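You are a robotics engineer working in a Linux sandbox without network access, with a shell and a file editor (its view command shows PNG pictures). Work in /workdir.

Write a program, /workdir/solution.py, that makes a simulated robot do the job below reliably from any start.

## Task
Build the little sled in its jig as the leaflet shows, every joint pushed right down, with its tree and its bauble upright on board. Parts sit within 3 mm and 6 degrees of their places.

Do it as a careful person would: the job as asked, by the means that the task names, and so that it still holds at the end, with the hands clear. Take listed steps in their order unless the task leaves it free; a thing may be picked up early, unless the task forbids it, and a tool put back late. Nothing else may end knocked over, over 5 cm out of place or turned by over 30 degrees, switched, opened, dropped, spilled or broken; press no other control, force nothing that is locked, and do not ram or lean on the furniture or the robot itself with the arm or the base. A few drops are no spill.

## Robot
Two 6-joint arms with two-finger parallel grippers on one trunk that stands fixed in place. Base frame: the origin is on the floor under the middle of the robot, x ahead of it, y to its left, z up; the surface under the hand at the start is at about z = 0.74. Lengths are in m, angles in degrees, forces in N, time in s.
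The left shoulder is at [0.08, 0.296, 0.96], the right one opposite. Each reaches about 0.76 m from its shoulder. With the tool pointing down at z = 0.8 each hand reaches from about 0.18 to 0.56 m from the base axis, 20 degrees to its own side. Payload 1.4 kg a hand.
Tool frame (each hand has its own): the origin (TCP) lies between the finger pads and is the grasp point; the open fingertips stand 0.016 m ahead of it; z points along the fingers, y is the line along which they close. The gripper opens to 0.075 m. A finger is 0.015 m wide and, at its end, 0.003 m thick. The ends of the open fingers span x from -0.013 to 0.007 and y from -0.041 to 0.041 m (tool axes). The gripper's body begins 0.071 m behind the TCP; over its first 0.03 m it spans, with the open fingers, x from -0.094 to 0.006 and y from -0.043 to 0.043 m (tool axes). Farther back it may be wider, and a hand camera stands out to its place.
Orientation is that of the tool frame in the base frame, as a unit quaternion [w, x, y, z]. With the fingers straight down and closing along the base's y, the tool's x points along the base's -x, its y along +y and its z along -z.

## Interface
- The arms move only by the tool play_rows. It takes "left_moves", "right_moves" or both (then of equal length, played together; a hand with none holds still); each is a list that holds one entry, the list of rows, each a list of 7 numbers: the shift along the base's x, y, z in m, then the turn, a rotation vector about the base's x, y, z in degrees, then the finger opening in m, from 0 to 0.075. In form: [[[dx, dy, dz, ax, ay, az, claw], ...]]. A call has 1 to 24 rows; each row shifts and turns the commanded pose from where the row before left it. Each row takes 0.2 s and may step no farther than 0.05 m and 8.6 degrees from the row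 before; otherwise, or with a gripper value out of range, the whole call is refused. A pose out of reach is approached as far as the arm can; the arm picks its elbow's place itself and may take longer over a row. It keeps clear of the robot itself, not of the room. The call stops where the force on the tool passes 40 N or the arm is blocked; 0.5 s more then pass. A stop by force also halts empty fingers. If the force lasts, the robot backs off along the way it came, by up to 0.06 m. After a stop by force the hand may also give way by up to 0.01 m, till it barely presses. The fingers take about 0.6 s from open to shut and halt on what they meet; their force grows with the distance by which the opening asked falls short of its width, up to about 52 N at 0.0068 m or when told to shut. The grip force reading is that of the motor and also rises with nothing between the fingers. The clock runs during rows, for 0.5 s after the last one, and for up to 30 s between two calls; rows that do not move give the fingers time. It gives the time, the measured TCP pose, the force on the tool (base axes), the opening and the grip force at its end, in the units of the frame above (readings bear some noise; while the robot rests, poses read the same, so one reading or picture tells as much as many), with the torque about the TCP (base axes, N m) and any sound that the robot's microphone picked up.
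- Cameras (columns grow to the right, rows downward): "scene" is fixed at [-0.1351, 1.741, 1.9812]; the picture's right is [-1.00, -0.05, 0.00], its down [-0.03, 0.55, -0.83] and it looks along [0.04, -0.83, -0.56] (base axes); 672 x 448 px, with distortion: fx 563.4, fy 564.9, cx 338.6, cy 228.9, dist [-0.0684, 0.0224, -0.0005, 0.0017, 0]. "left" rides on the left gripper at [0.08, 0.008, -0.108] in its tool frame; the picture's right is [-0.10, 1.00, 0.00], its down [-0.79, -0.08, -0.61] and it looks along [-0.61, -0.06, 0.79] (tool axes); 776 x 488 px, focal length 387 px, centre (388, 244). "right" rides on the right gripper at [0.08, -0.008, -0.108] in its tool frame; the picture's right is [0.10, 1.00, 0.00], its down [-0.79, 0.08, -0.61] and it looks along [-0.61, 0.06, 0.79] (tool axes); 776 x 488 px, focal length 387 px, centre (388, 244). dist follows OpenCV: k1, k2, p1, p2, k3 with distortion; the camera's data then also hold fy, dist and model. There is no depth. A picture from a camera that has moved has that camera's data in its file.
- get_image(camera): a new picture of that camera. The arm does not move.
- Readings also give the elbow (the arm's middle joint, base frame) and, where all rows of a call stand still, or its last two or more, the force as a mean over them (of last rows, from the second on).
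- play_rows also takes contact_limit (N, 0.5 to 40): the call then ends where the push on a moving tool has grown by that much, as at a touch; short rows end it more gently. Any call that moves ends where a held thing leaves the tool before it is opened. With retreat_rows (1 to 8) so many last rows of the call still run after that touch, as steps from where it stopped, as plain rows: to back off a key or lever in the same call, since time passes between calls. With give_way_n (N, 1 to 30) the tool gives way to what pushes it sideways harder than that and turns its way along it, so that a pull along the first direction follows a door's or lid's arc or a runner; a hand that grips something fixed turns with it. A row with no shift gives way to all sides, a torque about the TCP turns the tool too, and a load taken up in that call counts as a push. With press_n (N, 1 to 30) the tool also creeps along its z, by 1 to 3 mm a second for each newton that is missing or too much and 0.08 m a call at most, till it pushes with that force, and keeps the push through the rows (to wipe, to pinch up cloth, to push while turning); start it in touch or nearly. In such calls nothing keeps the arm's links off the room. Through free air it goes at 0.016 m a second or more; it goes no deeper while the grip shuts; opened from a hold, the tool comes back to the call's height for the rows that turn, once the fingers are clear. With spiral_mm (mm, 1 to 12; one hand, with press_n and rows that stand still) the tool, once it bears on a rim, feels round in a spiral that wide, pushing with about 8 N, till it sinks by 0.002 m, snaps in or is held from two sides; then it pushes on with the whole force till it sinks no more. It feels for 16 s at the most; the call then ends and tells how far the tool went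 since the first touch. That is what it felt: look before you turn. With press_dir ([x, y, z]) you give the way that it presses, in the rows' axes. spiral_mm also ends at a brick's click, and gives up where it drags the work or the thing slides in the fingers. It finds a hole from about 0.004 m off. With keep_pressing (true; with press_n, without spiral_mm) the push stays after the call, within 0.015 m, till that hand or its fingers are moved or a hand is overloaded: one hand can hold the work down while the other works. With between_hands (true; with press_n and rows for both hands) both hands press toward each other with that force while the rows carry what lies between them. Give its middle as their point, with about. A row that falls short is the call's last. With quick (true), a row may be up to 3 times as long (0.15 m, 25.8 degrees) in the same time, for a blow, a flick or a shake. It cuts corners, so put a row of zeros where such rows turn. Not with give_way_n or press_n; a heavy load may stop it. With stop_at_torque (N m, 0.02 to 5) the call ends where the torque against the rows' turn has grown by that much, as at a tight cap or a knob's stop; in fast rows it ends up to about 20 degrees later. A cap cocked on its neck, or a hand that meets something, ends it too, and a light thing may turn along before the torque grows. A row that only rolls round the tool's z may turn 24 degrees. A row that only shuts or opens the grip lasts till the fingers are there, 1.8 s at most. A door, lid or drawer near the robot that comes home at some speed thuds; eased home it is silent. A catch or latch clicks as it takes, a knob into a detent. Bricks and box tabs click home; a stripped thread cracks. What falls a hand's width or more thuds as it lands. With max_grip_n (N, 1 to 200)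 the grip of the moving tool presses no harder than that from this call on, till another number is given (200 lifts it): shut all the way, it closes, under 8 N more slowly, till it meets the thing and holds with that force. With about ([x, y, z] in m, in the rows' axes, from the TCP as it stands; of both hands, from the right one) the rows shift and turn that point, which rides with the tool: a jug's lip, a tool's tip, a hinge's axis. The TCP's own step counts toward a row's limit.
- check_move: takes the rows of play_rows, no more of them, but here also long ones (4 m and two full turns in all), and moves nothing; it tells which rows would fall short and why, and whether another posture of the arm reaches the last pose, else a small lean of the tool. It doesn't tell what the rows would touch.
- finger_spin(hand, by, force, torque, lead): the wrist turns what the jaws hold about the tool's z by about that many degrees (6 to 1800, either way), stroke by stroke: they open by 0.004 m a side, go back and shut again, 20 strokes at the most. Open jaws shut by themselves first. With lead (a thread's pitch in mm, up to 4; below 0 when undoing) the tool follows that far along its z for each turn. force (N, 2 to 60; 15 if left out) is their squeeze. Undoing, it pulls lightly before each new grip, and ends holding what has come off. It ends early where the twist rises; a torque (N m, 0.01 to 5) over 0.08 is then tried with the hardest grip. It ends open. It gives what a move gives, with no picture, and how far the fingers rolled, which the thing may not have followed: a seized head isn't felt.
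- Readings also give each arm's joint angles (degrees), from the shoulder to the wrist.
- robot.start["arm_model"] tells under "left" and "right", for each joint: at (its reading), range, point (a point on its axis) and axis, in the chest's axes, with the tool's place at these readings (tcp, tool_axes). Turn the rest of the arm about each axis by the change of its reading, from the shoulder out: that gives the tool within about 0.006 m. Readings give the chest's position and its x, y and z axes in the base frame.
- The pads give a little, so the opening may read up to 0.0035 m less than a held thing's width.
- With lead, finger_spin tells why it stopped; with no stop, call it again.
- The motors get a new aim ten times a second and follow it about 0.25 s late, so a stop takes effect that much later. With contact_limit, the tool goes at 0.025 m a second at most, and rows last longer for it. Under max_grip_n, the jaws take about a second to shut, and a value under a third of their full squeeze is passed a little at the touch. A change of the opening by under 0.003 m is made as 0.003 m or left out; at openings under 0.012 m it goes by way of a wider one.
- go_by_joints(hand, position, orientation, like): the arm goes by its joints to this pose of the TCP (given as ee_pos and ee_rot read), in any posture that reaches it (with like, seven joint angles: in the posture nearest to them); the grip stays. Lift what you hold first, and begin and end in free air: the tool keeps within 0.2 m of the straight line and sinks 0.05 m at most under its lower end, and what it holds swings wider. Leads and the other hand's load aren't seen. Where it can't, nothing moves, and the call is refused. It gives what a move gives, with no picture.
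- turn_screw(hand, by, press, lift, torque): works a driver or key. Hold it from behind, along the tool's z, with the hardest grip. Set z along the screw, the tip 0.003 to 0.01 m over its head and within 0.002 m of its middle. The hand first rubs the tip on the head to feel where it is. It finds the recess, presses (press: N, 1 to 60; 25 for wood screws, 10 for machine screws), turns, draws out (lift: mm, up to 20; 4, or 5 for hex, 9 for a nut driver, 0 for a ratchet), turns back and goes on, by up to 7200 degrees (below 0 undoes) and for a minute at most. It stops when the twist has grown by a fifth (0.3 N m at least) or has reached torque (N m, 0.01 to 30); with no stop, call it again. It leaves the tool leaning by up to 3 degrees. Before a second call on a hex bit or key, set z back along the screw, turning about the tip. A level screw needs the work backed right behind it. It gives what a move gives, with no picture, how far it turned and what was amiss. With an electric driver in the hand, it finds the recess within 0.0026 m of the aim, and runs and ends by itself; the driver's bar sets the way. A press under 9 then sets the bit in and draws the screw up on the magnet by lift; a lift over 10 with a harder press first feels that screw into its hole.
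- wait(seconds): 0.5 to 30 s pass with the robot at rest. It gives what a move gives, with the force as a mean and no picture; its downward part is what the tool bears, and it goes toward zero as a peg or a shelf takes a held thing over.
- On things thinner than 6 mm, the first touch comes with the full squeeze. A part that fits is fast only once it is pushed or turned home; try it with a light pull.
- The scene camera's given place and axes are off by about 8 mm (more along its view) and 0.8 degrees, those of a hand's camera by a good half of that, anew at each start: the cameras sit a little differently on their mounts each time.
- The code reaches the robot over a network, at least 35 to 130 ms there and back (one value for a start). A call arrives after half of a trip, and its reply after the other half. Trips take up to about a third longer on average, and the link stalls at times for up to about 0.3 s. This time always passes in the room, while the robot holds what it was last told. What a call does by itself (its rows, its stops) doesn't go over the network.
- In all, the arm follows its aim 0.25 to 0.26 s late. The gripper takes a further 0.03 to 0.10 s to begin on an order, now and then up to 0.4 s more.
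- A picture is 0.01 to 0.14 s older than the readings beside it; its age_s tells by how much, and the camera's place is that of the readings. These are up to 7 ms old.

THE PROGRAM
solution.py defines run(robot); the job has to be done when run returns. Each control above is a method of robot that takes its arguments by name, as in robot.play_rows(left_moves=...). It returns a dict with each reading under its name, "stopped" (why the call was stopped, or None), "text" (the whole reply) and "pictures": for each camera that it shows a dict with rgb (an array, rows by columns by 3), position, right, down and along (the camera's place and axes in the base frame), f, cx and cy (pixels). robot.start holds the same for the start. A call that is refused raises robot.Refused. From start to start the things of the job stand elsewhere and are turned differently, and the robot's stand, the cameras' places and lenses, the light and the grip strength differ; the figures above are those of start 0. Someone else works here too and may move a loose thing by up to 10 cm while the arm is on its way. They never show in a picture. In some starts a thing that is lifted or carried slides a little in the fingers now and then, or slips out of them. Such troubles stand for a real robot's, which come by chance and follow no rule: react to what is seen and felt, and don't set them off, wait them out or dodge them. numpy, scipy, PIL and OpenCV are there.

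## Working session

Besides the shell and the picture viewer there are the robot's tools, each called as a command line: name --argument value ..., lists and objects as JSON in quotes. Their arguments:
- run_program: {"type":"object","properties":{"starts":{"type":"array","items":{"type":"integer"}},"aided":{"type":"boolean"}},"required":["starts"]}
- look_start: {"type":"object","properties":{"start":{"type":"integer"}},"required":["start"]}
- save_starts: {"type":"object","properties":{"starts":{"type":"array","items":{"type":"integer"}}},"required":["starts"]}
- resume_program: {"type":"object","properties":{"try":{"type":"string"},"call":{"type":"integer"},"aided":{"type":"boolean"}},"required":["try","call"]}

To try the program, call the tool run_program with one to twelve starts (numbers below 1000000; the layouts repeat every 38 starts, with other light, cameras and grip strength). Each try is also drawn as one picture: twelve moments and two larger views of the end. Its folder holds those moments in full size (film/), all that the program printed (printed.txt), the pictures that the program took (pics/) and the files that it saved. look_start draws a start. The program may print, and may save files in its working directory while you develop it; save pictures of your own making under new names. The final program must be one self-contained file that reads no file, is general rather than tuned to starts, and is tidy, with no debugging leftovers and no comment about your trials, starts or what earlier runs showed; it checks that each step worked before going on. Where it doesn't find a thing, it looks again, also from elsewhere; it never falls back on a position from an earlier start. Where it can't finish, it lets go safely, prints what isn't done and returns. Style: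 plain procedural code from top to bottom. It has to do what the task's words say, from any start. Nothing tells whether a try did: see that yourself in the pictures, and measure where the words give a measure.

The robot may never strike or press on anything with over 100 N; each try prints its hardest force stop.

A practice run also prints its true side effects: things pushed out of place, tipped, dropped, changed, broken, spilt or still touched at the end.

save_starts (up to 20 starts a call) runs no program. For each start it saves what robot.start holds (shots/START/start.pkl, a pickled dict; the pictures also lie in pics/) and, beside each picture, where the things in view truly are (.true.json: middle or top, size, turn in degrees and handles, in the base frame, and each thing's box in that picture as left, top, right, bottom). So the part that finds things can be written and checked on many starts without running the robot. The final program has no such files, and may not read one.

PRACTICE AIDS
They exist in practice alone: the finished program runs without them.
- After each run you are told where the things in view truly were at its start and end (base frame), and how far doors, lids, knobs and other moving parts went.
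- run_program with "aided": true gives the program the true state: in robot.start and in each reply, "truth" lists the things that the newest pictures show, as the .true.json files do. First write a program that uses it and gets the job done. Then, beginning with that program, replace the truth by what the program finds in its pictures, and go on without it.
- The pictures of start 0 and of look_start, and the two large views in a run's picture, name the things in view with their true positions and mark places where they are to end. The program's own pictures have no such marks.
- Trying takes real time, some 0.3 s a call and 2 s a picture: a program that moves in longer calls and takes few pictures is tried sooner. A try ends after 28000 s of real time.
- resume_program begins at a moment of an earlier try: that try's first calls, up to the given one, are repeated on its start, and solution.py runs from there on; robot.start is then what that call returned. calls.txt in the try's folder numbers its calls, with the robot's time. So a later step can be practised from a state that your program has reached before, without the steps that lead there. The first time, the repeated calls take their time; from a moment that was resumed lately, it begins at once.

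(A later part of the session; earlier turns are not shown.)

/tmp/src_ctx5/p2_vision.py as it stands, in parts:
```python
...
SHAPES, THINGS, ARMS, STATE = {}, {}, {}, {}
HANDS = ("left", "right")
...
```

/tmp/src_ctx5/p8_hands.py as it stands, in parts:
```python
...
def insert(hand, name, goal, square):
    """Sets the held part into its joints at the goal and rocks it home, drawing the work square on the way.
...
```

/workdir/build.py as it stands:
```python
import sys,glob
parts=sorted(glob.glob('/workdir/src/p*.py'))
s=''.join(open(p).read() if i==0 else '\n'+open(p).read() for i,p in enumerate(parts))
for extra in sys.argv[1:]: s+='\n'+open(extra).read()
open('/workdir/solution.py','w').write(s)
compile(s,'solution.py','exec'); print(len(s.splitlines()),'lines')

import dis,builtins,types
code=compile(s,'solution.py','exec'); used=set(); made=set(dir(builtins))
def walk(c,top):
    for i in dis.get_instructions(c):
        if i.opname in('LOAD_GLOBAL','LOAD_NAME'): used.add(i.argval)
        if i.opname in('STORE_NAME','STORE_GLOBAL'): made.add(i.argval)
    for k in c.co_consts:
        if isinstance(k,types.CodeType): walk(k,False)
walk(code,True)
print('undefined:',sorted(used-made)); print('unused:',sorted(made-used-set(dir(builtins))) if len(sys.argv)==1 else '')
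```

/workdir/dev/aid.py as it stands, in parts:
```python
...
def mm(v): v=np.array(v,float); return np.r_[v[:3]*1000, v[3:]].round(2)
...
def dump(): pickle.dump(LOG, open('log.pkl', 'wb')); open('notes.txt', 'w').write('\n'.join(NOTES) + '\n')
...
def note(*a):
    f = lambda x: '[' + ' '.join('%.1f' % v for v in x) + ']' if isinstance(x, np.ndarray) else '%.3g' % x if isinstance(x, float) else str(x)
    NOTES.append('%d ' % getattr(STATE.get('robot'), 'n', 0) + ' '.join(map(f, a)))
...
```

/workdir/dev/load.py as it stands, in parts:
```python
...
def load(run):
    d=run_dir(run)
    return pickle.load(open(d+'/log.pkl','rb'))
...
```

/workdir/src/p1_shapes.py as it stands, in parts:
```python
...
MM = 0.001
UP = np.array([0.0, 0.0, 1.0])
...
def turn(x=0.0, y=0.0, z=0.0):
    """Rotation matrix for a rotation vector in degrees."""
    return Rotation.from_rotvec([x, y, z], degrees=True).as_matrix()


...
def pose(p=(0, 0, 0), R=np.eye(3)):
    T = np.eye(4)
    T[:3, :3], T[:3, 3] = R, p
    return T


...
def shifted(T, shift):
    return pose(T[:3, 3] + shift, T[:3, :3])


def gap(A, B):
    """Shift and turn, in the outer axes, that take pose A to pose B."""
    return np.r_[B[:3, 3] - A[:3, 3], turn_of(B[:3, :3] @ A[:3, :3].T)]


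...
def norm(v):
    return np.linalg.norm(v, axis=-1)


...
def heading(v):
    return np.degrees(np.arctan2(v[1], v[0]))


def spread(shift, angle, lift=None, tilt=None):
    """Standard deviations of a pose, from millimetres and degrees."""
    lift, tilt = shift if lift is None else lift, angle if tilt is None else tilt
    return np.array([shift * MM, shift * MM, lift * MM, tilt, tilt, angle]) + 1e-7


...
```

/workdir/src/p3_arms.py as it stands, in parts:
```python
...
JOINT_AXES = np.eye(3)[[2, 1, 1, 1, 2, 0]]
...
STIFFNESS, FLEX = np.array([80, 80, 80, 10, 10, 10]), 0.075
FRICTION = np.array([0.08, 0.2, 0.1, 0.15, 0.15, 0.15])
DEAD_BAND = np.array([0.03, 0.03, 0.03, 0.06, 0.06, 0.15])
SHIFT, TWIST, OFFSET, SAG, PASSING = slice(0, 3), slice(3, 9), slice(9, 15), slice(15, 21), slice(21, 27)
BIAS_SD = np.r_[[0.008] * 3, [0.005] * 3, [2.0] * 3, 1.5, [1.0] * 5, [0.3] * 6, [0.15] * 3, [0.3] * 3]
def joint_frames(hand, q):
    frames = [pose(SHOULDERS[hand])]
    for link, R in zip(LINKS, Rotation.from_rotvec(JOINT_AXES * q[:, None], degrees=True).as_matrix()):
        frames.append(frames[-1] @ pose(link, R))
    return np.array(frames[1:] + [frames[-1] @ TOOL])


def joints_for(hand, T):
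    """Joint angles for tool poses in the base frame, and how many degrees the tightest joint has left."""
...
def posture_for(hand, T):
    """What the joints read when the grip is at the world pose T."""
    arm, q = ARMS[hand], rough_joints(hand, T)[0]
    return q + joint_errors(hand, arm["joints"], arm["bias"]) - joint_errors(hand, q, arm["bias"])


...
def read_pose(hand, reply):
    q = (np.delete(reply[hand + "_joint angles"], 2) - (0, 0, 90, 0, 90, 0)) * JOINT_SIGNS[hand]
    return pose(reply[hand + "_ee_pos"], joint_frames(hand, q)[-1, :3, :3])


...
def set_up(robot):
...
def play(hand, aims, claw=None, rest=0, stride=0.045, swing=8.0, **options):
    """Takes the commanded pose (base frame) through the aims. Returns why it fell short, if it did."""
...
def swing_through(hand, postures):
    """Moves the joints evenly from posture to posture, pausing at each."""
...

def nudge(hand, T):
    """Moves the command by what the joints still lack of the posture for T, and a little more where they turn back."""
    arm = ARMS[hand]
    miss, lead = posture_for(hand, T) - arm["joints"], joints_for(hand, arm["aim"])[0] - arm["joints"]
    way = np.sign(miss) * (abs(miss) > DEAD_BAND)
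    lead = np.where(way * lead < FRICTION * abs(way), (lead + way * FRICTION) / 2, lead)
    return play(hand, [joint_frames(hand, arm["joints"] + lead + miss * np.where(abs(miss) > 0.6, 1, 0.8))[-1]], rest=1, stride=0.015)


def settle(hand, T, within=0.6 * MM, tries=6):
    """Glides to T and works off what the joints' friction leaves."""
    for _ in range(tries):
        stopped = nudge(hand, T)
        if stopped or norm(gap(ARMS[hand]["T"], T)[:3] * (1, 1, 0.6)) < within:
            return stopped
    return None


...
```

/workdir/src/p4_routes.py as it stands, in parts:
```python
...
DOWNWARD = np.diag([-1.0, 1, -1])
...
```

```bash
cd /workdir && python3 dev/n.py 43 15 186 230 130; python3 dev/n.py 43 2 460 500 130; python3 dev/n.py 43 3 593 630 130; python3 dev/n.py 43 8 855 1130 140 | grep -v " pick \| over "
```

```text
186 sled r2(-0.3 0.2 -0.0 -0.1 0.0 -0.0|0.9) r1(-0.0 0.1 -0.2 0.0 0.0 -0.1|0.9)
186 bearer 1 plan ('left', True, '3.0', '8') [52.5 1.7 62.9 -7.8 7.8 89.8]
190 pick bearer 1 0.75/207 [-0.3 0.2 0.1 0.2 0.1 0.1] [-7.3 -9.8 39.3 -0.4 0.3 -0.4]
195 pick bearer 1 0.74/244 [0.1 0.2 -0.0 0.1 0.1 0.1] [-1.8 -2.0 18.8 -0.0 0.1 0.1]
212 pick bearer 1 0.74/242 [-0.3 0.2 0.0 0.2 -0.1 0.4] [-0.7 -1.2 -1.8 -0.1 0.3 -0.5]
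214 pick bearer 1 0.72/242 [-0.1 0.5 0.1 0.3 -0.2 0.3] [-0.3 -1.0 -0.3 -0.1 0.4 -0.1]
224 TROUBLE blocked
460 sled r2(0.1 0.0 0.1 -2.6 0.0 -0.0|0.9) r1(0.1 -0.1 0.0 -2.4 -0.0 -0.0|0.9) b1(-0.0 1.6 0.2 0.1 0.2 0.0|0.8) b2(0.3 1.5 0.3 -0.
460 narrow slat 2 plan ('left', True, '2.6', '20') [-2.6 42.0 72.7 -0.0 -15.0 0.0]
461 travel left no way
464 pick narrow slat 2 0.98/187 [0.6 1.0 -0.1 -0.1 0.2 -0.2] [4.5 1.1 42.8 0.3 -0.1 0.1]
470 pick narrow slat 2 0.99/203 [0.4 0.8 -0.1 -0.2 -0.1 -0.1] [2.1 1.8 17.2 0.2 -0.1 -0.0]
480 pick narrow slat 2 0.96/209 [-0.4 0.8 0.6 -0.3 0.1 -0.3] [0.7 1.6 -1.5 0.2 -0.2 0.1]
487 pick narrow slat 2 0.98/212 [-0.3 0.5 0.8 -0.3 0.2 -0.2] [2.1 -2.0 4.5 -0.2 -0.2 -0.1]
497 TROUBLE blocked
593 sled r2(-0.2 0.2 -0.2 -0.5 0.1 -0.0|0.8) r1(-0.1 0.0 -0.0 1.0 -0.1 0.0|0.9) b1(0.1 -0.0 0.1 0.2 -0.1 0.2|0.9) b2(-0.5 0.5 0.7 
593 backrest plan ('left', True, '2.1', '8') [89.5 2.0 107.6 -15.7 15.7 89.0]
597 pick backrest 0.85/231 [0.3 0.3 0.1 0.0 -0.2 0.2] [1.3 -0.7 49.3 -0.6 -0.6 -0.0]
600 pick backrest 0.86/225 [0.3 0.1 0.0 0.1 -0.1 0.1] [0.6 0.4 20.2 -0.1 0.2 0.3]
606 pick backrest 0.85/225 [0.1 0.1 0.0 0.1 -0.2 0.1] [0.5 0.3 1.1 0.0 -0.1 -0.1]
613 pick backrest 0.85/225 [-0.0 -0.2 -0.1 0.1 -0.2 0.1] [-1.1 -0.3 0.5 0.1 0.3 -0.1]
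623 TROUBLE blocked
856 sled r2(-0.1 0.1 1.0 -4.1 0.7 -0.0|0.9) r1(-0.1 -0.0 -0.8 -3.3 0.3 -0.0|0.8) b2(0.1 3.3 0.1 -0.3 -0.4 0.5|0.5) b1(0.4 2.3 0.6 -1.4 -0.5 
856 tow bar plan ('left', True, '4.2', '13') [-115.5 4.8 77.2 -15.7 -15.7 -89.0]
896 width 0.0125 49.1
944 down [-0.2 -0.4 10.8 0.0 0.1 -0.1]
946 feel [0.0 0.0 1.5] [0.1 -0.1 10.6] [0.2 0.2 -0.1] [-0.2 1.4 1.0] [-0.4 1.2 0.2] [0.5 2.6 -0.0] 0.67
948 drive [0.0 0.0 0.0] 1 [0.2 2.3 10.6] [0.3 0.3 0.1] [-0.2 1.4 1.0] [-0.4 1.1 0.2] [0.5 2.6 -0.0] 0.67
951 drive [-0.1 -0.6 -2.0] 1 [0.1 2.3 10.5] [0.3 0.1 0.0] [-0.3 1.3 0.9] [-0.4 1.0 0.2] [0.5 2.6 -0.0] 0.67
954 drive [-0.1 -1.0 -3.5] 1 [0.1 2.0 9.9] [0.1 -0.1 -0.1] [-0.3 1.2 0.7] [-0.5 0.9 0.1] [0.5 2.6 -0.0] 0.69
957 drive [-0.2 -1.2 -5.2] 1 [0.0 1.4 9.2] [-0.1 -0.1 -0.1] [-0.5 1.0 0.5] [-0.7 0.6 0.1] [0.5 2.6 -0.0] 0.67
960 drive [-0.1 -1.0 -7.1] 1 [-0.2 1.6 7.5] [-0.5 -0.0 -0.3] [-0.7 0.9 0.5] [-0.8 0.5 0.2] [0.5 2.6 -0.0] 0.67
963 drive [0.5 -1.1 -7.1] 1 [-0.3 1.6 5.1] [-0.5 0.1 -0.3] [-0.8 0.9 0.5] [-0.9 0.4 0.2] [0.5 2.6 -0.0] 0.67
966 drive [0.6 -1.2 -7.1] 1 [-0.4 0.8 2.8] [-0.7 0.4 -0.3] [-0.8 0.2 0.2] [-0.1 1.6 -0.1] [0.5 2.6 -0.0] 0.70
969 drive [0.6 -0.5 -7.1] 1 [-0.3 0.4 1.7] [-0.3 0.4 -0.3] [-0.7 -0.3 0.2] [0.4 2.2 -0.2] [0.5 2.6 -0.0] 0.70
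972 drive [0.6 -0.3 -7.1] 1 [-0.2 0.4 0.8] [-0.5 0.3 -0.3] [-0.6 -0.4 0.1] [0.6 2.3 -0.1] [0.5 2.6 -0.0] 0.69
975 drive [0.6 -0.3 -8.0] 1 [-0.2 0.3 -0.9] [-0.5 0.2 -0.4] [-0.5 -0.4 -0.0] [0.6 2.5 -0.1] [0.5 2.6 -0.0] 0.69
978 drive [0.5 -0.2 -8.0] 1 [-0.2 0.1 -1.5] [-0.8 0.3 -0.5] [-0.5 -0.4 -0.0] [0.5 2.5 -0.0] [0.5 2.6 -0.0] 0.70
986 sled r2(-0.2 -0.0 -0.1 -0.6 0.1 0.0|0.8) r1(-0.2 0.0 -0.0 0.2 -0.3 -0.0|0.8) b2(0.9 1.1 0.1 0.4 -0.2 0.1|0.4) b1(-0.4 -0.5 0.7 1.2 -0.3 
986 tree plan ('right', True, '2.1', '28') [-29.0 -1.8 88.6 10.5 -18.1 59.4]
1011 width 0.0261 28.9
1013 travel right no way
1046 down [-0.0 1.1 12.6 0.3 -0.1 -0.1]
1048 feel [0.0 0.0 1.5] [-0.2 0.5 12.6] [0.6 -0.2 -0.1] [-2.4 0.3 1.1] [-1.8 0.6 1.0] [-2.0 0.8 1.1] 0.58
1051 feel [0.0 0.0 1.5] [-0.2 0.8 12.7] [0.8 -0.5 0.4] [-2.5 0.4 1.1] [-1.7 0.6 1.0] [-2.0 0.9 1.1] 0.52
1054 feel [0.0 -0.1 2.7] [0.2 1.3 12.7] [1.4 -0.9 0.5] [-2.4 0.5 1.0] [-1.6 0.7 0.9] [-1.9 1.0 1.2] 0.58
1057 feel [-0.1 -0.4 3.9] [0.4 1.2 12.7] [1.3 -0.7 0.2] [-2.2 0.5 0.9] [-1.4 0.7 0.9] [-1.8 0.9 1.1] 0.62
1060 feel [-0.2 -0.5 4.0] [0.4 0.7 12.7] [1.9 -1.2 0.7] [-2.0 0.5 0.9] [-1.2 0.7 0.8] [-1.6 0.9 1.0] 0.68
1063 feel [-0.2 -0.6 4.0] [0.2 0.2 12.7] [2.4 -1.4 -0.0] [-1.9 0.5 0.9] [-1.1 0.7 1.0] [-1.5 0.9 0.9] 0.71
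1066 feel [-0.2 -0.5 4.0] [0.3 -0.1 12.6] [2.2 -1.6 0.2] [-1.8 0.4 0.9] [-0.9 0.7 0.9] [-1.3 0.9 0.8] 0.68
1069 feel [-0.3 -0.4 4.0] [0.3 -0.7 12.3] [2.7 -2.0 0.3] [-1.6 0.3 0.9] [-0.8 0.6 0.9] [-1.2 0.9 0.7] 0.61
1072 feel [-0.4 -0.2 4.0] [0.2 -1.5 11.7] [3.5 -2.3 0.3] [-1.5 0.3 1.0] [-0.7 0.6 1.0] [-1.1 0.7 0.6] 0.61
1075 feel [-0.4 0.2 4.0] [0.0 -1.9 10.0] [4.0 -2.5 0.1] [-1.4 0.3 0.9] [-0.7 0.6 0.9] [-1.1 0.8 0.6] 0.59
1078 feel [-0.4 0.6 4.0] [-0.9 -3.2 9.2] [3.8 -2.5 0.2] [-1.5 0.3 0.9] [-0.6 0.6 0.9] [-1.1 0.8 0.6] 0.67
1080 drive [0.0 0.0 0.0] 1 [-3.3 -4.4 9.1] [3.9 -2.2 -0.3] [-1.5 0.3 0.9] [-0.6 0.6 0.9] [-1.1 0.7 0.6] 0.68
1083 drive [0.8 0.7 -2.0] 1 [-3.3 -4.5 9.0] [3.9 -2.1 -0.3] [-1.4 0.3 0.9] [-0.5 0.6 0.8] [-1.1 0.8 0.5] 0.69
1086 drive [1.3 1.2 -3.5] 1 [-3.4 -4.5 9.0] [3.7 -2.0 -0.2] [-1.5 0.3 0.9] [-0.5 0.6 0.8] [-1.1 0.7 0.6] 0.66
1089 drive [2.0 1.8 -5.2] 1 [-3.5 -4.3 8.9] [3.7 -1.9 -0.2] [-1.5 0.4 0.8] [-0.5 0.6 0.8] [-1.1 0.9 0.6] 0.66
1092 drive [2.8 2.1 -7.1] 1 [-3.4 -4.2 8.8] [3.7 -1.9 -0.2] [-1.4 0.4 0.8] [-0.6 0.7 0.8] [-1.1 0.9 0.6] 0.66
1095 drive [3.6 2.1 -9.3] 1 [-3.0 -3.7 7.1] [3.8 -2.1 -0.2] [-1.5 0.6 0.7] [-0.6 0.8 0.7] [-1.0 0.9 0.7] 0.69
1098 drive [3.2 2.1 -9.3] 1 [-2.9 -3.4 6.9] [3.8 -2.2 -0.1] [-1.4 0.7 0.7] [-0.5 0.9 0.6] [-1.0 0.9 0.7] 0.70
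1101 drive [4.0 2.1 -11.8] 1 [-2.8 -3.3 6.7] [3.3 -2.1 -0.1] [-1.4 0.8 0.7] [-0.5 1.0 0.5] [-1.0 1.0 0.8] 0.69
1104 drive [4.9 2.1 -14.6] 1 [-1.4 -1.1 4.0] [2.9 -1.8 -0.3] [-1.4 0.8 0.6] [-0.5 1.0 0.5] [-1.0 0.9 0.8] 0.64
1107 drive [2.8 0.8 -14.6] 1 [-1.8 -1.7 3.9] [1.5 -0.9 -0.2] [-1.3 0.8 0.6] [-0.4 1.0 0.5] [-1.0 0.8 0.9] 0.81
1110 drive [4.1 1.2 -17.9] 1 [-2.1 -0.4 1.8] [1.7 -0.9 -0.1] [-1.3 0.8 0.6] [-0.8 1.0 0.4] [-0.9 0.7 0.8] 0.53
1113 drive [4.6 0.3 -17.9] 1 [-2.2 -0.7 2.1] [1.1 -0.6 -0.2] [-1.3 0.9 0.6] [-0.8 1.0 0.4] [-0.9 0.7 0.8] 0.55
1116 drive [5.4 0.5 -20.0] 1 [-1.9 -0.6 1.7] [1.2 -0.7 -0.2] [-1.2 0.8 0.6] [-0.9 0.9 0.4] [-0.9 0.5 0.8] 0.55
1119 drive [4.8 0.4 -20.0] 1 [-2.1 -1.0 1.9] [0.3 -0.2 -0.2] [-1.2 0.8 0.6] [-0.8 0.9 0.4] [-0.9 0.4 0.8] 0.55
1122 drive [5.2 0.7 -20.0] 1 [-2.1 -0.9 1.9] [0.4 0.0 -0.2] [-1.1 0.8 0.6] [-0.8 0.9 0.4] [-0.8 0.0 0.7] 0.50
1130 sled r2(-0.6 -0.1 0.1 -2.1 -0.1 0.0|0.7) r1(-0.9 0.1 -0.1 -1.0 0.2 0.0|0.8) b2(-0.5 1.1 0.1 -0.6 -0.7 0.3|0.8) b1(-0.4 1.0 0.2 0.0 -1.3
```

```bash
cd /workdir && cat > dev/t44.py <<'E'
import sys; sys.path.insert(0,'/workdir/dev')
exec(open('/workdir/dev/load.py').read())
run,start,a,b=map(int,sys.argv[1:5]); h=sys.argv[5]
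L=load((run,start)); aim=None
for e in L:
    if e['call']=='snap': aim=e['arms'][h]['aim']
    if e['call']=='play_rows' and h+'_moves' in e['kw'] and aim is not None:
        for row in e['kw'][h+'_moves'][0]: aim=pose(aim[:3,3]+row[:3],turn(*row[3:6])@aim[:3,:3])
        if a<=e['n']<=b:
            rd=read_pose(h,e['r']); q=joints_for(h,rd)[0]; qa=joints_for(h,aim)[0]
            print(e['n'],'q',q.round(2),'lead',(qa-q).round(2),'pos',(rd[:3,3]*1000).round(1),'F',np.array(e['r'][h+'_contact_force']))
E
python3 dev/t44.py 43 15 196 221 left | cut -c1-170
```

```text
196 q [  11.12   78.95  -67.61   72.84   -9.69 -103.58] lead [ 0.06  4.28 -8.37  4.48  0.04  0.41] pos [627.7 340.1 792.7] F [-1.2  0.1  0.3]
197 q [  11.23   80.13  -68.72   73.59   -9.7  -102.87] lead [ 0.01  0.66 -1.86  0.93  0.01  0.02] pos [624.9 340.5 786.6] F [ 0.7 -0.6  0.4]
198 q [  11.18   82.93  -76.24   77.2    -9.8  -102.92] lead [-0.04 -0.49  1.34 -0.69  0.06 -0.27] pos [629.6 340.7 795.3] F [-0.6  0.2  0.4]
199 q [  11.09   82.13  -72.99   75.76   -9.8  -103.51] lead [-0.   -0.89  1.56 -0.96  0.08  0.13] pos [626.7 339.3 787.7] F [ 0.2 -0.3 -0.2]
200 q [  11.13   83.91  -76.24   77.34   -9.8  -103.17] lead [ 0.03 -3.01  5.01 -2.77  0.09  0.11] pos [626.6 339.6 786. ] F [-0.2 -0.3  0. ]
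201 q [  11.13   79.    -67.55   72.75   -9.69 -103.37] lead [ 0.03 -0.46  0.08 -0.16 -0.02  0.38] pos [627.6 340.1 792.1] F [ 1.7 -0.6 -0.4]
202 q [  11.2    81.36  -69.72   72.86   -9.8  -102.9 ] lead [-0.06 -0.84  1.42 -0.89 -0.09  0.16] pos [627.9 340.5 780.4] F [ 3.5  0.9 -0.1]
203 q [  11.12   80.3   -67.04   71.44   -9.8  -102.98] lead [-0.08 -0.53  0.27 -0.25 -0.11 -0.06] pos [626.6 339.5 778. ] F [ 4.8  1.7 -1.2]
204 q [  11.13   79.44  -65.24   70.4    -9.8  -102.97] lead [-0.11  0.98 -2.95  1.68 -0.14 -0.14] pos [626.3 339.5 777.8] F [ 5.7  1.9 -0.7]
205 q [  11.05   80.33  -68.76   72.34   -9.81 -102.95] lead [-0.06  1.41 -2.71  1.62 -0.17 -0.25] pos [629.6 339.3 785.8] F [-3.9 -1.1  0.7]
206 q [  11.14   81.27  -67.81   71.94   -9.8  -103.06] lead [-0.05  0.82 -1.94  1.02 -0.2  -0.25] pos [624.6 339.3 772.3] F [-1.1  0.1  0.9]
207 q [  11.15   80.82  -68.94   72.41  -10.1  -103.15] lead [-0.11  0.31 -1.44  0.78  0.05 -0.18] pos [628.7 339.4 782.3] F [ 1.6  0.4 -0.1]
208 q [  11.22   80.57  -65.72   69.66  -10.   -103.18] lead [-0.24  0.16 -0.91  0.51  0.22 -0.09] pos [627.7 340.2 770.2] F [-4.7 -1.2  0.2]
209 q [  10.97   80.46  -65.14   69.38  -10.   -103.33] lead [-0.11  0.34 -1.69  0.96  0.36  0.14] pos [627.1 337.6 768.5] F [ 0.6 -0.4 -0.3]
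210 q [  11.09   81.13  -67.5    70.46   -9.7  -103.01] lead [-0.04 -0.17 -0.23  0.29  0.21  0.05] pos [629.6 340.  772.8] F [ 3.8  1.4 -0.5]
211 q [  11.09   80.24  -65.07   69.32   -9.7  -103.01] lead [-0.05  0.3  -0.92  0.59 -0.08  0.01] pos [627.3 339.6 769.8] F [-2.  -0.2  0.4]
213 q [  11.16   80.56  -66.13   69.96   -9.7  -103.34] lead [ 0.04 -1.39  2.56 -1.59 -0.08 -0.08] pos [628.2 340.5 771.7] F [-0.7 -0.8  0.6]
215 q [  11.3    79.23  -63.54   68.21   -9.8  -103.2 ] lead [-0.01 -1.6   3.05 -1.83  0.04 -0.27] pos [628.8 341.7 772.6] F [-0.4 -0.4 -0.4]
216 q [  11.25   78.75  -61.27   67.03   -9.8  -103.55] lead [-0.05 -1.28  1.21 -0.85  0.21 -0.07] pos [625.9 340.7 766.6] F [ 1.7 -0.2 -0.4]
217 q [  11.16   78.14  -61.32   67.17   -9.6  -103.54] lead [-0.01  0.37 -1.31  0.54  0.11  0.19] pos [627.5 340.7 772.3] F [-0.3 -1.   0.6]
218 q [  11.22   78.87  -63.45   67.87   -9.69 -103.18] lead [ 0.01  0.7  -1.18  0.81  0.01 -0.01] pos [630.9 341.7 775.7] F [-1.1 -0.6 -0.1]
219 q [  11.25   79.38  -62.4    68.11   -9.7  -103.35] lead [-0.04  0.48 -1.43  0.8   0.02 -0.03] pos [624.1 340.6 765.5] F [ 0.1 -0.3 -1. ]
220 q [  11.31   79.62  -64.74   69.22   -9.7  -103.39] lead [-0.17 -0.25 -0.01 -0.27  0.03  0.03] pos [628.5 342.1 774.2] F [-6.1 -1.8  1. ]
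221 q [  11.27   79.27  -63.83   68.86   -9.6  -103.43] lead [ 0.04  0.36 -0.92  0.37 -0.1   0.04] pos [627.4 341.8 773.1] F [-0.2  0.4 -0.6]
```

```bash
cd /workdir && python3 dev/t44.py 43 2 471 494 left | cut -c1-170; python3 dev/t44.py 43 3 607 620 left | cut -c1-170
```

```text
471 q [-58.56  66.72 -46.92  62.71   9.51 -48.86] lead [-0.26 -1.33  1.98 -1.12  0.24 -0.02] pos [ 324.9 -143.3  792.6] F [ 1.3 -1.3 -0.4]
472 q [-58.52  65.99 -44.05  60.77   9.5  -48.52] lead [-0.37 -0.8   0.57 -0.12  0.42  0.05] pos [ 323.5 -140.   786.4] F [ 1.2 -1.4  0.2]
473 q [-58.67  66.15 -44.93  61.38   9.8  -48.27] lead [-0.3   0.02 -0.4   0.45  0.39 -0.12] pos [ 323.7 -141.1  788.8] F [-0.3  0.8 -0.1]
474 q [-58.55  67.86 -46.27  61.01   9.91 -48.35] lead [-0.19 -0.47  1.46 -0.7   0.34 -0.2 ] pos [ 326.4 -142.8  779.9] F [ 2.2 -4.8  0.1]
475 q [-58.62  67.92 -44.63  60.42  10.   -48.62] lead [-0.17 -1.01  1.64 -1.04  0.25 -0.01] pos [ 323.1 -138.3  772.3] F [0.8 0.6 0.2]
476 q [-58.59  67.27 -43.64  59.38   9.9  -48.09] lead [-0.18 -1.04  0.81 -0.3   0.31 -0.32] pos [ 324.  -139.3  773.6] F [-4.1  5.   0.3]
477 q [-58.55  67.41 -46.12  61.09   9.99 -48.45] lead [-0.23 -1.2   1.95 -1.07  0.29 -0.25] pos [ 326.8 -143.   783.1] F [ 0.   0.6 -0.7]
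478 q [-58.59  67.16 -43.97  59.71  10.1  -48.49] lead [-0.21 -1.08  1.53 -0.77  0.21 -0.2 ] pos [ 324.7 -139.8  775.9] F [-0.5 -0.2 -0.2]
479 q [-58.65  67.73 -42.86  57.92  10.19 -48.45] lead [-0.15 -0.1   0.71 -0.23  0.09 -0.21] pos [ 324.6 -140.   766.2] F [-0.4  1.  -0.4]
481 q [-58.64  68.4  -44.28  58.79   9.81 -48.64] lead [-0.21 -0.46  0.98 -0.53  0.12  0.01] pos [ 324.3 -141.8  766.6] F [ 0.9 -0.5 -0.7]
482 q [-58.69  68.34 -44.09  58.85  10.   -48.29] lead [-0.2  -0.79  1.53 -0.93  0.03 -0.07] pos [ 323.9 -140.6  766.3] F [-1.8  1.   0.1]
483 q [-58.65  68.22 -43.43  58.12   9.81 -48.35] lead [-0.24 -1.03  1.34 -0.62  0.07 -0.1 ] pos [ 323.8 -140.9  764.5] F [ 0.8 -1.5  0. ]
484 q [-58.68  68.22 -44.93  59.31   9.9  -48.28] lead [-0.24 -1.31  2.01 -1.21  0.12 -0.2 ] pos [ 325.1 -143.   771. ] F [ 0.6 -0.2 -1. ]
485 q [-58.63  67.38 -41.81  57.24   9.9  -48.34] lead [-0.28 -0.75  0.36 -0.12  0.15 -0.24] pos [ 323.3 -139.2  764.7] F [ 0.8 -1.5 -0.8]
486 q [-58.63  68.29 -45.49  59.7    9.9  -48.33] lead [-0.3  -0.73  2.05 -1.27  0.21 -0.29] pos [ 326.  -143.5  772.8] F [ 0.2  0.3 -0.1]
488 q [-58.68  67.99 -42.85  57.86   9.9  -48.28] lead [-0.29 -0.69  1.11 -0.48  0.18 -0.5 ] pos [ 323.3 -139.9  764. ] F [-1.8  3.6  1.2]
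489 q [-58.61  68.14 -44.42  59.17   9.8  -48.71] lead [-0.34 -0.84  1.03 -0.61  0.25 -0.28] pos [ 324.5 -141.6  769.4] F [-0.2 -0.2  0.1]
490 q [-58.74  68.07 -44.23  58.97  10.1  -48.44] lead [-0.24 -0.89  1.3  -0.78  0.02 -0.17] pos [ 324.4 -141.7  769.2] F [ 1.4 -1.4  0.1]
491 q [-58.6   67.74 -43.62  58.68   9.9  -48.5 ] lead [-0.12 -0.62  1.02 -0.73 -0.04 -0.15] pos [ 324.5 -140.8  769.4] F [0.  1.7 0.7]
492 q [-58.55  68.39 -45.07  59.19   9.91 -48.55] lead [-0.19 -0.62  1.7  -1.23 -0.06 -0.09] pos [ 326.5 -143.1  770.1] F [-0.5  1.   0.7]
493 q [-58.57  68.08 -43.05  57.77   9.8  -48.37] lead [-0.22 -0.59  0.97 -0.26  0.03 -0.21] pos [ 324.4 -140.6  764.1] F [-0.2 -2.3  0.2]
494 q [-58.46  68.45 -44.26  58.5    9.8  -48.26] lead [-0.11 -0.37  1.21 -0.73  0.   -0.11] pos [ 326.2 -141.5  766.1] F [0.4 0.6 0.2]
607 q [ 12.5   63.41 -38.07  70.16 -20.2  -71.1 ] lead [ 0.07  0.05  0.34 -0.43 -0.17 -0.01] pos [538.1 307.2 814.2] F [-1.6  0.2 -0.3]
608 q [ 12.51  63.44 -38.15  70.22 -20.2  -70.99] lead [ 0.07 -0.29  1.12 -0.93 -0.2  -0.13] pos [538.1 307.3 814.3] F [-1.6 -0.4 -0.2]
609 q [ 12.48  63.47 -36.77  69.09 -20.5  -71.32] lead [ 0.1  -0.55  0.57 -0.47  0.06  0.1 ] pos [536.3 305.8 808.8] F [2.2 0.8 0.5]
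610 q [ 12.48  63.06 -37.54  69.47 -20.4  -71.32] lead [ 0.13 -0.43  0.38 -0.12  0.2   0.28] pos [539.4 306.7 814.9] F [1.1 1.5 0.3]
611 q [ 12.52  63.19 -37.68  69.8  -20.4  -71.18] lead [ 0.13 -0.18  0.64 -0.2   0.3   0.3 ] pos [538.4 306.9 814.6] F [2.6 0.5 0.6]
612 q [ 12.34  63.17 -37.3   70.01 -20.01 -71.16] lead [ 0.31 -0.22  0.49 -0.56  0.    0.33] pos [535.7 305.8 812.8] F [-5.3 -1.3  0.3]
614 q [ 12.48  63.29 -37.76  69.97 -20.   -71.12] lead [ 0.22 -0.08  1.01 -0.82 -0.24  0.23] pos [537.6 307.4 813.6] F [-1.4 -0.8  0. ]
615 q [ 12.41  63.51 -36.32  69.12 -20.4  -71.08] lead [ 0.07 -0.41  0.   -0.25 -0.03  0.1 ] pos [533.8 305.  806.7] F [-0.2  0.2  0. ]
616 q [ 12.32  63.09 -37.74  69.66 -20.2  -71.28] lead [ 0.15 -0.27  0.39 -0.16 -0.02  0.02] pos [539.4 305.9 815.2] F [-1.3 -0.4 -0.1]
617 q [ 12.42  63.26 -37.14  69.59 -20.5  -71.28] lead [ 0.12 -0.13  0.15 -0.1   0.15  0.02] pos [536.7 305.4 812.1] F [-1.3  0.  -1. ]
618 q [ 12.33  63.39 -38.04  70.06 -20.2  -71.37] lead [ 0.21 -0.37  0.78 -0.53  0.03  0.11] pos [538.6 305.8 814.2] F [-1.6 -1.7 -0.2]
619 q [ 12.4   63.29 -36.89  69.5  -20.2  -71.4 ] lead [ 0.22 -0.48  0.39 -0.34 -0.14  0.21] pos [535.7 305.7 810.4] F [ 1.9  0.  -0.4]
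620 q [ 12.35  63.48 -37.17  69.71 -20.2  -71.35] lead [ 0.05 -0.19  0.28 -0.21 -0.01 -0.05] pos [535.7 305.3 810.1] F [ 1.2 -0.3 -0.7]
```

```bash
cd /workdir && cat > dev/t45.py <<'E'
import sys; sys.path.insert(0,'/workdir/dev')
exec(open('/workdir/dev/load.py').read())
data=[]
for start in (2,3,8,15):
  L=load((43,start))
  for h in HANDS:
    aim=read_pose(h,L[0]['r']); o=[]; last=None
    for e in L:
        if e['call']=='play_rows' and h+'_moves' in e['kw']:
            rows=np.array(e['kw'][h+'_moves'][0])
            for row in rows: aim=pose(aim[:3,3]+row[:3],turn(*row[3:6])@aim[:3,:3])
            rd=read_pose(h,e['r'])
            if 'reach' in e['r']['text'] or e['r']['stopped']: print('short',e['n']); break
            d=mm(gap(rd,aim))
            if abs(rows[:,:3].sum(0)).max()>0.06 and rd[2,3]>0.86 and abs(d[:3]).max()<8: o.append(d)
            data.append((start,h,e['n'],aim,rd,norm(e['r'][h+'_contact_force'])))
    o=np.array(o); k=len(o)//2; print(start,h,len(o),'first',o[:k].mean(0).round(2),'second',o[k:].mean(0).round(2),'sd',o.std(0).round(2))
    data.append((start,h,None,o.mean(0),None,0))
pickle.dump(data,open('/tmp/aims.pkl','wb'))
E
python3 dev/t45.py
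```

```text
2 left 8 first [ 0.25 -0.18  0.52  0.04 -0.09 -0.01] second [-2.02 -1.11  1.61 -0.04 -0.08 -0.12] sd [1.44 1.08 1.3  0.13 0.21 0.17]
2 right 16 first [ 0.16  0.39  0.55  0.01 -0.05  0.09] second [-0.04 -0.34  0.66  0.05 -0.03 -0.01] sd [1.28 1.19 1.01 0.23 0.15 0.23]
3 left 10 first [ 0.34 -0.5   0.42 -0.01 -0.02  0.02] second [-1.1   0.14 -0.41 -0.05 -0.22 -0.2 ] sd [1.21 1.16 1.03 0.23 0.22 0.2 ]
3 right 16 first [-0.49  0.3  -0.22  0.03 -0.04 -0.09] second [-1.09 -0.53 -0.17  0.09 -0.1  -0.02] sd [0.58 0.99 1.25 0.25 0.2  0.23]
8 left 15 first [-0.54 -0.61  0.17 -0.04 -0.02  0.11] second [ 1.94 -0.77 -0.12  0.02 -0.15  0.21] sd [1.79 1.47 1.84 0.24 0.2  0.19]
8 right 19 first [-0.33  0.23  1.21 -0.02 -0.1   0.02] second [-0.15  0.41  2.   -0.03 -0.08 -0.  ] sd [1.64 1.42 1.3  0.23 0.18 0.25]
15 left 8 first [ 0.55 -0.7   0.6   0.1   0.   -0.01] second [-1.16  0.33  2.17 -0.12  0.11 -0.  ] sd [1.1  1.   1.5  0.23 0.25 0.18]
15 right 8 first [ 0.32  0.38  1.08  0.08 -0.12  0.03] second [-0.53 -0.1  -0.21 -0.08  0.02  0.03] sd [0.93 0.83 1.03 0.2  0.14 0.21]
```

```bash
cd /workdir && cat > dev/t46.py <<'E'
import sys; sys.path.insert(0,'/workdir/dev')
exec(open('/workdir/dev/load.py').read())
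data=[d for d in pickle.load(open('/tmp/aims.pkl','rb')) if d[2] is not None]
seqs=[];cur=[];last=None
for s,h,n,aim,rd,F in data:
    qa,q=joints_for(h,aim)[0],joints_for(h,rd)[0]
    ok=norm(gap(aim,rd)[:3])<0.008
    if last is None or last[0]!=(s,h) or not ok or abs(qa-last[1]).max()>4 or q[2]<-55:
        if len(cur)>3: seqs.append(cur)
        cur=[]
    if ok: cur.append((qa,q,h))
    last=((s,h),qa)
print(len(seqs),sum(map(len,seqs)))
for j in range(6):
    X=[]
    for c in seqs:
        qa,q=np.array([x[0][j] for x in c]),np.array([x[1][j] for x in c]); l=qa-q; l=l-np.median(l)
        X+=list(zip(np.diff(qa),np.diff(q),l[:-1],l[1:]))
    X=np.array(X); dq=X[:,1]
    out=[]
    for a,b in((-3,-1),(-1,-.4),(-.4,-.15),(-.15,-.04),(-.04,.04),(.04,.15),(.15,.4),(.4,1),(1,3)):
        k=(dq>a)&(dq<=b); out.append('%5.2f±%.2f(%d)'%(X[k,3].mean(),X[k,3].std(),k.sum()) if k.sum()>4 else '-')
    print(j,*out)
E
python3 dev/t46.py
```

```text
53 952
0 - - -0.02±0.12(75) -0.01±0.10(245) -0.00±0.09(257)  0.01±0.09(243)  0.03±0.10(72)  0.07±0.19(6) -
1 -0.33±0.26(9) -0.26±0.26(53) -0.20±0.36(108) -0.13±0.31(142) -0.06±0.30(175)  0.02±0.33(131)  0.15±0.28(146)  0.23±0.30(94)  0.15±0.25(39)
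2  0.17±0.58(62) -0.09±0.41(131) -0.01±0.39(124) -0.01±0.40(77) -0.13±0.39(65)  0.04±0.33(73)  0.11±0.36(125)  0.02±0.43(134)  0.02±0.47(95)
3  0.07±0.33(102)  0.01±0.32(138) -0.04±0.30(119) -0.05±0.40(64)  0.04±0.30(75)  0.05±0.32(58) -0.07±0.35(128)  0.06±0.36(144) -0.03±0.37(55)
4 - -0.01±0.18(24) -0.06±0.12(116) -0.05±0.16(88) -0.01±0.16(432)  0.05±0.18(110)  0.03±0.13(111)  0.02±0.15(18) -
5 -  0.05±0.15(43) -0.02±0.14(100)  0.00±0.16(184)  0.01±0.16(248) -0.01±0.17(171)  0.04±0.13(109) -0.01±0.13(43) -
```

```bash
cd /workdir && cat > exp/e25.py <<'E'
def go(robot):
    set_up(robot); STATE['built']={}; h='left'; arm=ARMS[h]
    T=pose((0.52,0.15,0.86),turn(y=-10)@DOWNWARD)
    swing_through(h,[joints_for(h,T)[0]]); play(h,[],rest=3)
    for ax,step,rest in ((2,0.5,1),(0,0.5,1),(1,0.5,1),(2,1.5,1),(2,1.5,5)):
        p0=arm['read'][:3,3].copy(); a0=arm['aim'].copy(); out=[]
        for k in (1,2,3,4,5,5,4,3,2,1,0,0):
            play(h,[shifted(a0,np.eye(3)[ax]*k*step*MM)],rest=rest); out.append((arm['read'][:3,3]-p0)/MM)
        note('axis',ax,step,rest); 
        for r in np.array(out).T: note('   ',r)
E
python3 build.py dev/aid.py exp/e25.py
```

```text
1957 lines
undefined: []
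unused: 
```

run_program --starts '[0]'

```text
start 0: the program ran to its end; ended at 71 s after 62 calls; force stops 0; side effects: none; picture: runs/044_start0/film.png
truly, at the start (base frame, m): sled runner middle [0.454, 0.29, 0.778], turned -87.0 degrees; sled runner middle [0.457, 0.245, 0.778], turned -87.0 degrees; cross bearer middle [0.328, 0.129, 0.756], turned -152.0 degrees; cross bearer middle [0.649, 0.284, 0.756], turned 66.0 degrees; backrest middle [0.524, 0.376, 0.784], turned -87.0 degrees; narrow slat middle [0.444, -0.049, 0.756], turned -96.0 degrees; narrow slat middle [0.431, -0.169, 0.756], turned -96.0 degrees; wide slat middle [0.438, -0.109, 0.756], turned -96.0 degrees; tow bar middle [0.672, -0.061, 0.748], turned -69.0 degrees; small bauble middle [0.634, -0.077, 0.772], turned 40.0 degrees; mini yarn tree middle [0.567, -0.213, 0.75], turned 5.0 degrees; green mailer left front ear middle [0.355, -0.413, 0.741], turned to -0.0 degrees (shut 90.0, open 0.0); green mailer front wall middle [0.353, -0.53, 0.741], turned to -0.0 degrees (shut 90.0, open 0.0); slotted rack middle [0.462, 0.331, 0.745], turned -87.0 degrees; green mailer left outer wall middle [0.425, -0.395, 0.741], turned to -0.0 degrees (shut 90.0, open 0.0); green mailer left wall top middle [0.425, -0.36, 0.741], turned to -0.0 degrees (shut 90.0, open 0.0)
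truly, at the end (base frame, m): sled runner middle [0.454, 0.29, 0.778], turned -87.0 degrees; sled runner middle [0.457, 0.245, 0.778], turned -87.0 degrees; cross bearer middle [0.328, 0.129, 0.756], turned -152.0 degrees; cross bearer middle [0.649, 0.284, 0.756], turned 66.0 degrees; backrest middle [0.524, 0.376, 0.784], turned -87.0 degrees; narrow slat middle [0.444, -0.049, 0.756], turned -96.0 degrees; narrow slat middle [0.431, -0.169, 0.756], turned -96.0 degrees; wide slat middle [0.438, -0.109, 0.756], turned -96.0 degrees; tow bar middle [0.672, -0.061, 0.748], turned -69.0 degrees; small bauble middle [0.634, -0.077, 0.772], turned 40.0 degrees; mini yarn tree middle [0.567, -0.213, 0.75], turned 5.0 degrees; slotted rack middle [0.462, 0.331, 0.745], turned -87.0 degrees; ornament rack middle [0.574, -0.082, 0.748], turned -86.0 degrees; green mailer left front ear middle [0.355, -0.413, 0.741], turned to -0.0 degrees (shut 90.0, open 0.0); green mailer front wall middle [0.353, -0.53, 0.741], turned to -0.0 degrees (shut 90.0, open 0.0); leaflet middle [0.821, 0.134, 0.873], turned -91.0 degrees
truly, parts that move: green mailer left front ear turns from 90 (shut) to 0 (open) degrees: -0 at the start, -0 to -0 on the way, -0 at the end; green mailer front wall turns from 90 (shut) to 0 (open) degrees: -0 at the start, -0 to -0 on the way, -0 at the end; green mailer left outer wall turns from 90 (shut) to 0 (open) degrees: -0 at the start, -0 to -0 on the way, -0 at the end; green mailer left wall top turns from 90 (shut) to 0 (open) degrees: -0 at the start, -0 to -0 on the way, -0 at the end
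```

```bash
cd /workdir && cat runs/044_start0/notes.txt
```

```text
14 axis 2 0.5 1
14     [1.3 1.3 1.5 1.5 1.5 1.5 2.0 1.9 1.8 1.9 1.7 1.5]
14     [-0.6 -0.6 -0.3 -0.4 -0.4 -0.4 -1.2 -1.3 -1.3 -1.2 -1.5 -1.1]
14     [0.3 0.2 1.0 1.2 1.1 1.1 0.7 0.3 0.2 0.0 -0.4 -0.9]
26 axis 0 0.5 1
26     [0.0 1.0 1.1 2.4 2.4 2.4 2.3 2.2 0.7 -0.5 -1.7 -1.7]
26     [0.1 0.0 0.0 -0.2 -0.2 -0.2 -0.6 -0.6 -0.3 0.2 0.5 0.5]
26     [-0.1 -0.2 -0.3 0.2 0.2 0.2 0.1 0.1 -3.7 -4.9 -4.9 -4.9]
38 axis 1 0.5 1
38     [0.0 -0.1 0.1 0.1 0.0 0.0 -0.1 0.8 0.9 0.7 0.7 0.8]
38     [0.0 0.2 1.0 1.0 1.4 1.4 1.4 0.6 0.7 0.2 0.2 0.2]
38     [0.1 0.2 0.1 0.1 0.4 0.4 0.4 2.1 2.1 2.1 2.1 2.1]
50 axis 2 1.5 1
50     [0.4 1.0 1.0 0.2 0.0 0.0 0.5 0.7 0.6 0.4 -0.1 -0.1]
50     [0.0 0.1 -0.5 -0.7 -0.3 -0.3 -0.6 -0.7 -0.4 -0.5 -0.5 -0.6]
50     [0.8 3.9 5.1 5.9 6.4 6.4 7.0 6.3 4.9 2.8 0.5 0.5]
62 axis 2 1.5 5
62     [0.0 0.2 0.0 0.8 0.7 0.7 0.9 -0.7 -0.6 0.3 -0.2 -0.2]
62     [0.3 -0.4 -0.2 -0.4 -0.1 -0.1 -0.4 0.5 0.4 0.2 -0.1 -0.1]
62     [1.1 2.2 2.3 6.0 7.4 7.4 7.3 3.6 3.5 2.9 0.9 0.9]
```

```bash
cd /workdir && python3 - <<'E'
p='src/p3_arms.py'; s=open(p).read()
a=s.index('def nudge('); b=s.index('def settle(')
open('exp/old_nudge.py','w').write(s[a:b].replace('def nudge','def old_nudge')+'FRICTION = np.array([0.08, 0.2, 0.1, 0.15, 0.15, 0.15])\nDEAD_BAND = np.array([0.03, 0.03, 0.03, 0.06, 0.06, 0.15])\n')
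s=s[:a]+'''def nudge(hand, T):
    """Moves the command by what the grip still lacks of T. The shoulder moves in jerks, so it is left
    alone where the other joints can make up for it."""
    arm = ARMS[hand]
    frames, miss = joint_frames(hand, arm["joints"]), posture_for(hand, T) - arm["joints"]
    axes = np.einsum("ijk,ik->ij", frames[:6, :3, :3], JOINT_AXES)
    J = (np.c_[np.radians(np.cross(axes, frames[6, :3, 3] - frames[:6, :3, 3])), axes] / spread(0.3, 0.5, 0.8)).T
    step = np.linalg.lstsq(J * (1, 0, 1, 1, 1, 1), J @ miss, rcond=None)[0]
    step = miss if norm(J @ (step - miss)) > 1.2 else 0.85 * step
    return play(hand, [joint_frames(hand, joints_for(hand, arm["aim"])[0] + step)[-1]], rest=1, stride=0.015)


'''+s[b:]
s=s.replace('''FRICTION = np.array([0.08, 0.2, 0.1, 0.15, 0.15, 0.15])
DEAD_BAND = np.array([0.03, 0.03, 0.03, 0.06, 0.06, 0.15])
''','')
open(p,'w').write(s)
E
cat > exp/e26.py <<'E'
def go(robot):
    set_up(robot); STATE['built']={}; h='left'; arm=ARMS[h]; rng=np.random.default_rng(0); R={0:[],1:[]}
    for x,y,pitch in ((0.35,0.1,0),(0.5,0.15,5),(0.58,0.1,20),(0.63,0.3,15),(0.33,-0.14,15),(0.45,0.3,0)):
        for rep in range(2):
          for m,f in enumerate((old_nudge,nudge)):
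            T=STATE['base']@pose((x+rng.normal(0,.003),y+rng.normal(0,.003),0.86),turn(z=heading((x-.06,y-.3)))@turn(y=-pitch)@DOWNWARD)
            swing_through(h,[posture_for(h,shifted(T,UP*0.02))]); out=[]
            for k in range(5):
                f(h,T); out.append(mm(gap(T,arm['T'])))
            R[m].append(out)
    for m in R:
        o=np.array(R[m]); note(m,'lat',np.sqrt((o[...,:2]**2).sum(-1).mean(0)),'z',np.sqrt((o[...,2]**2).mean(0)),'rot',np.sqrt((o[...,3:]**2).sum(-1).mean(0)),'max',abs(o[:,1:,:3]).max((0,1)))
E
python3 build.py dev/aid.py exp/old_nudge.py exp/e26.py
```

```text
1972 lines
undefined: []
unused: 
```

run_program --starts '[0]'

```text
start 0: the program ran to its end; ended at 155 s after 144 calls; force stops 0; side effects: none; picture: runs/045_start0/film.png
truly, at the start (base frame, m): sled runner middle [0.454, 0.29, 0.778], turned -87.0 degrees; sled runner middle [0.457, 0.245, 0.778], turned -87.0 degrees; cross bearer middle [0.328, 0.129, 0.756], turned -152.0 degrees; cross bearer middle [0.649, 0.284, 0.756], turned 66.0 degrees; backrest middle [0.524, 0.376, 0.784], turned -87.0 degrees; narrow slat middle [0.444, -0.049, 0.756], turned -96.0 degrees; narrow slat middle [0.431, -0.169, 0.756], turned -96.0 degrees; wide slat middle [0.438, -0.109, 0.756], turned -96.0 degrees; tow bar middle [0.672, -0.061, 0.748], turned -69.0 degrees; small bauble middle [0.634, -0.077, 0.772], turned 40.0 degrees; mini yarn tree middle [0.567, -0.213, 0.75], turned 5.0 degrees; green mailer left front ear middle [0.355, -0.413, 0.741], turned to -0.0 degrees (shut 90.0, open 0.0); green mailer front wall middle [0.353, -0.53, 0.741], turned to -0.0 degrees (shut 90.0, open 0.0); slotted rack middle [0.462, 0.331, 0.745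], turned -87.0 degrees; green mailer left outer wall middle [0.425, -0.395, 0.741], turned to -0.0 degrees (shut 90.0, open 0.0); green mailer left wall top middle [0.425, -0.36, 0.741], turned to -0.0 degrees (shut 90.0, open 0.0)
truly, at the end (base frame, m): sled runner middle [0.454, 0.29, 0.778], turned -87.0 degrees; sled runner middle [0.457, 0.245, 0.778], turned -87.0 degrees; cross bearer middle [0.328, 0.129, 0.756], turned -152.0 degrees; cross bearer middle [0.649, 0.284, 0.756], turned 66.0 degrees; backrest middle [0.524, 0.376, 0.784], turned -87.0 degrees; narrow slat middle [0.444, -0.049, 0.756], turned -96.0 degrees; narrow slat middle [0.431, -0.169, 0.756], turned -96.0 degrees; wide slat middle [0.438, -0.109, 0.756], turned -96.0 degrees; tow bar middle [0.672, -0.061, 0.748], turned -69.0 degrees; small bauble middle [0.634, -0.077, 0.772], turned 40.0 degrees; mini yarn tree middle [0.567, -0.213, 0.75], turned 5.0 degrees; slotted rack middle [0.462, 0.331, 0.745], turned -87.0 degrees; green mailer left front ear middle [0.355, -0.413, 0.741], turned to -0.0 degrees (shut 90.0, open 0.0); green mailer front wall middle [0.353, -0.53, 0.741], turned to -0.0 degrees (shut 90.0, open 0.0); green mailer left outer wall middle [0.425, -0.395, 0.741], turned to -0.0 degrees (shut 90.0, open 0.0); green mailer left wall top middle [0.425, -0.36, 0.741], turned to -0.0 degrees (shut 90.0, open 0.0)
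truly, parts that move: green mailer left front ear turns from 90 (shut) to 0 (open) degrees: -0 at the start, -0 to -0 on the way, -0 at the end; green mailer front wall turns from 90 (shut) to 0 (open) degrees: -0 at the start, -0 to -0 on the way, -0 at the end; green mailer left outer wall turns from 90 (shut) to 0 (open) degrees: -0 at the start, -0 to -0 on the way, -0 at the end; green mailer left wall top turns from 90 (shut) to 0 (open) degrees: -0 at the start, -0 to -0 on the way, -0 at the end; green mailer left inner wall turns from 90 (shut) to 0 (open) degrees: -0 at the start, -0 to -0 on the way, -0 at the end
```

```bash
cd /workdir && cat runs/045_start0/notes.txt
```

```text
144 0 lat [14.1 13.4 14.6 13.2 14.3] z [4.6 5.5 6.8 2.2 7.3] rot [0.5 0.5 0.5 0.4 0.5] max [36.4 1.4 21.7]
144 1 lat [11.9 12.1 12.0 12.6 12.5] z [5.0 3.5 3.0 4.4 3.5] rot [0.6 0.3 0.4 0.4 0.3] max [32.0 1.8 11.8]
```

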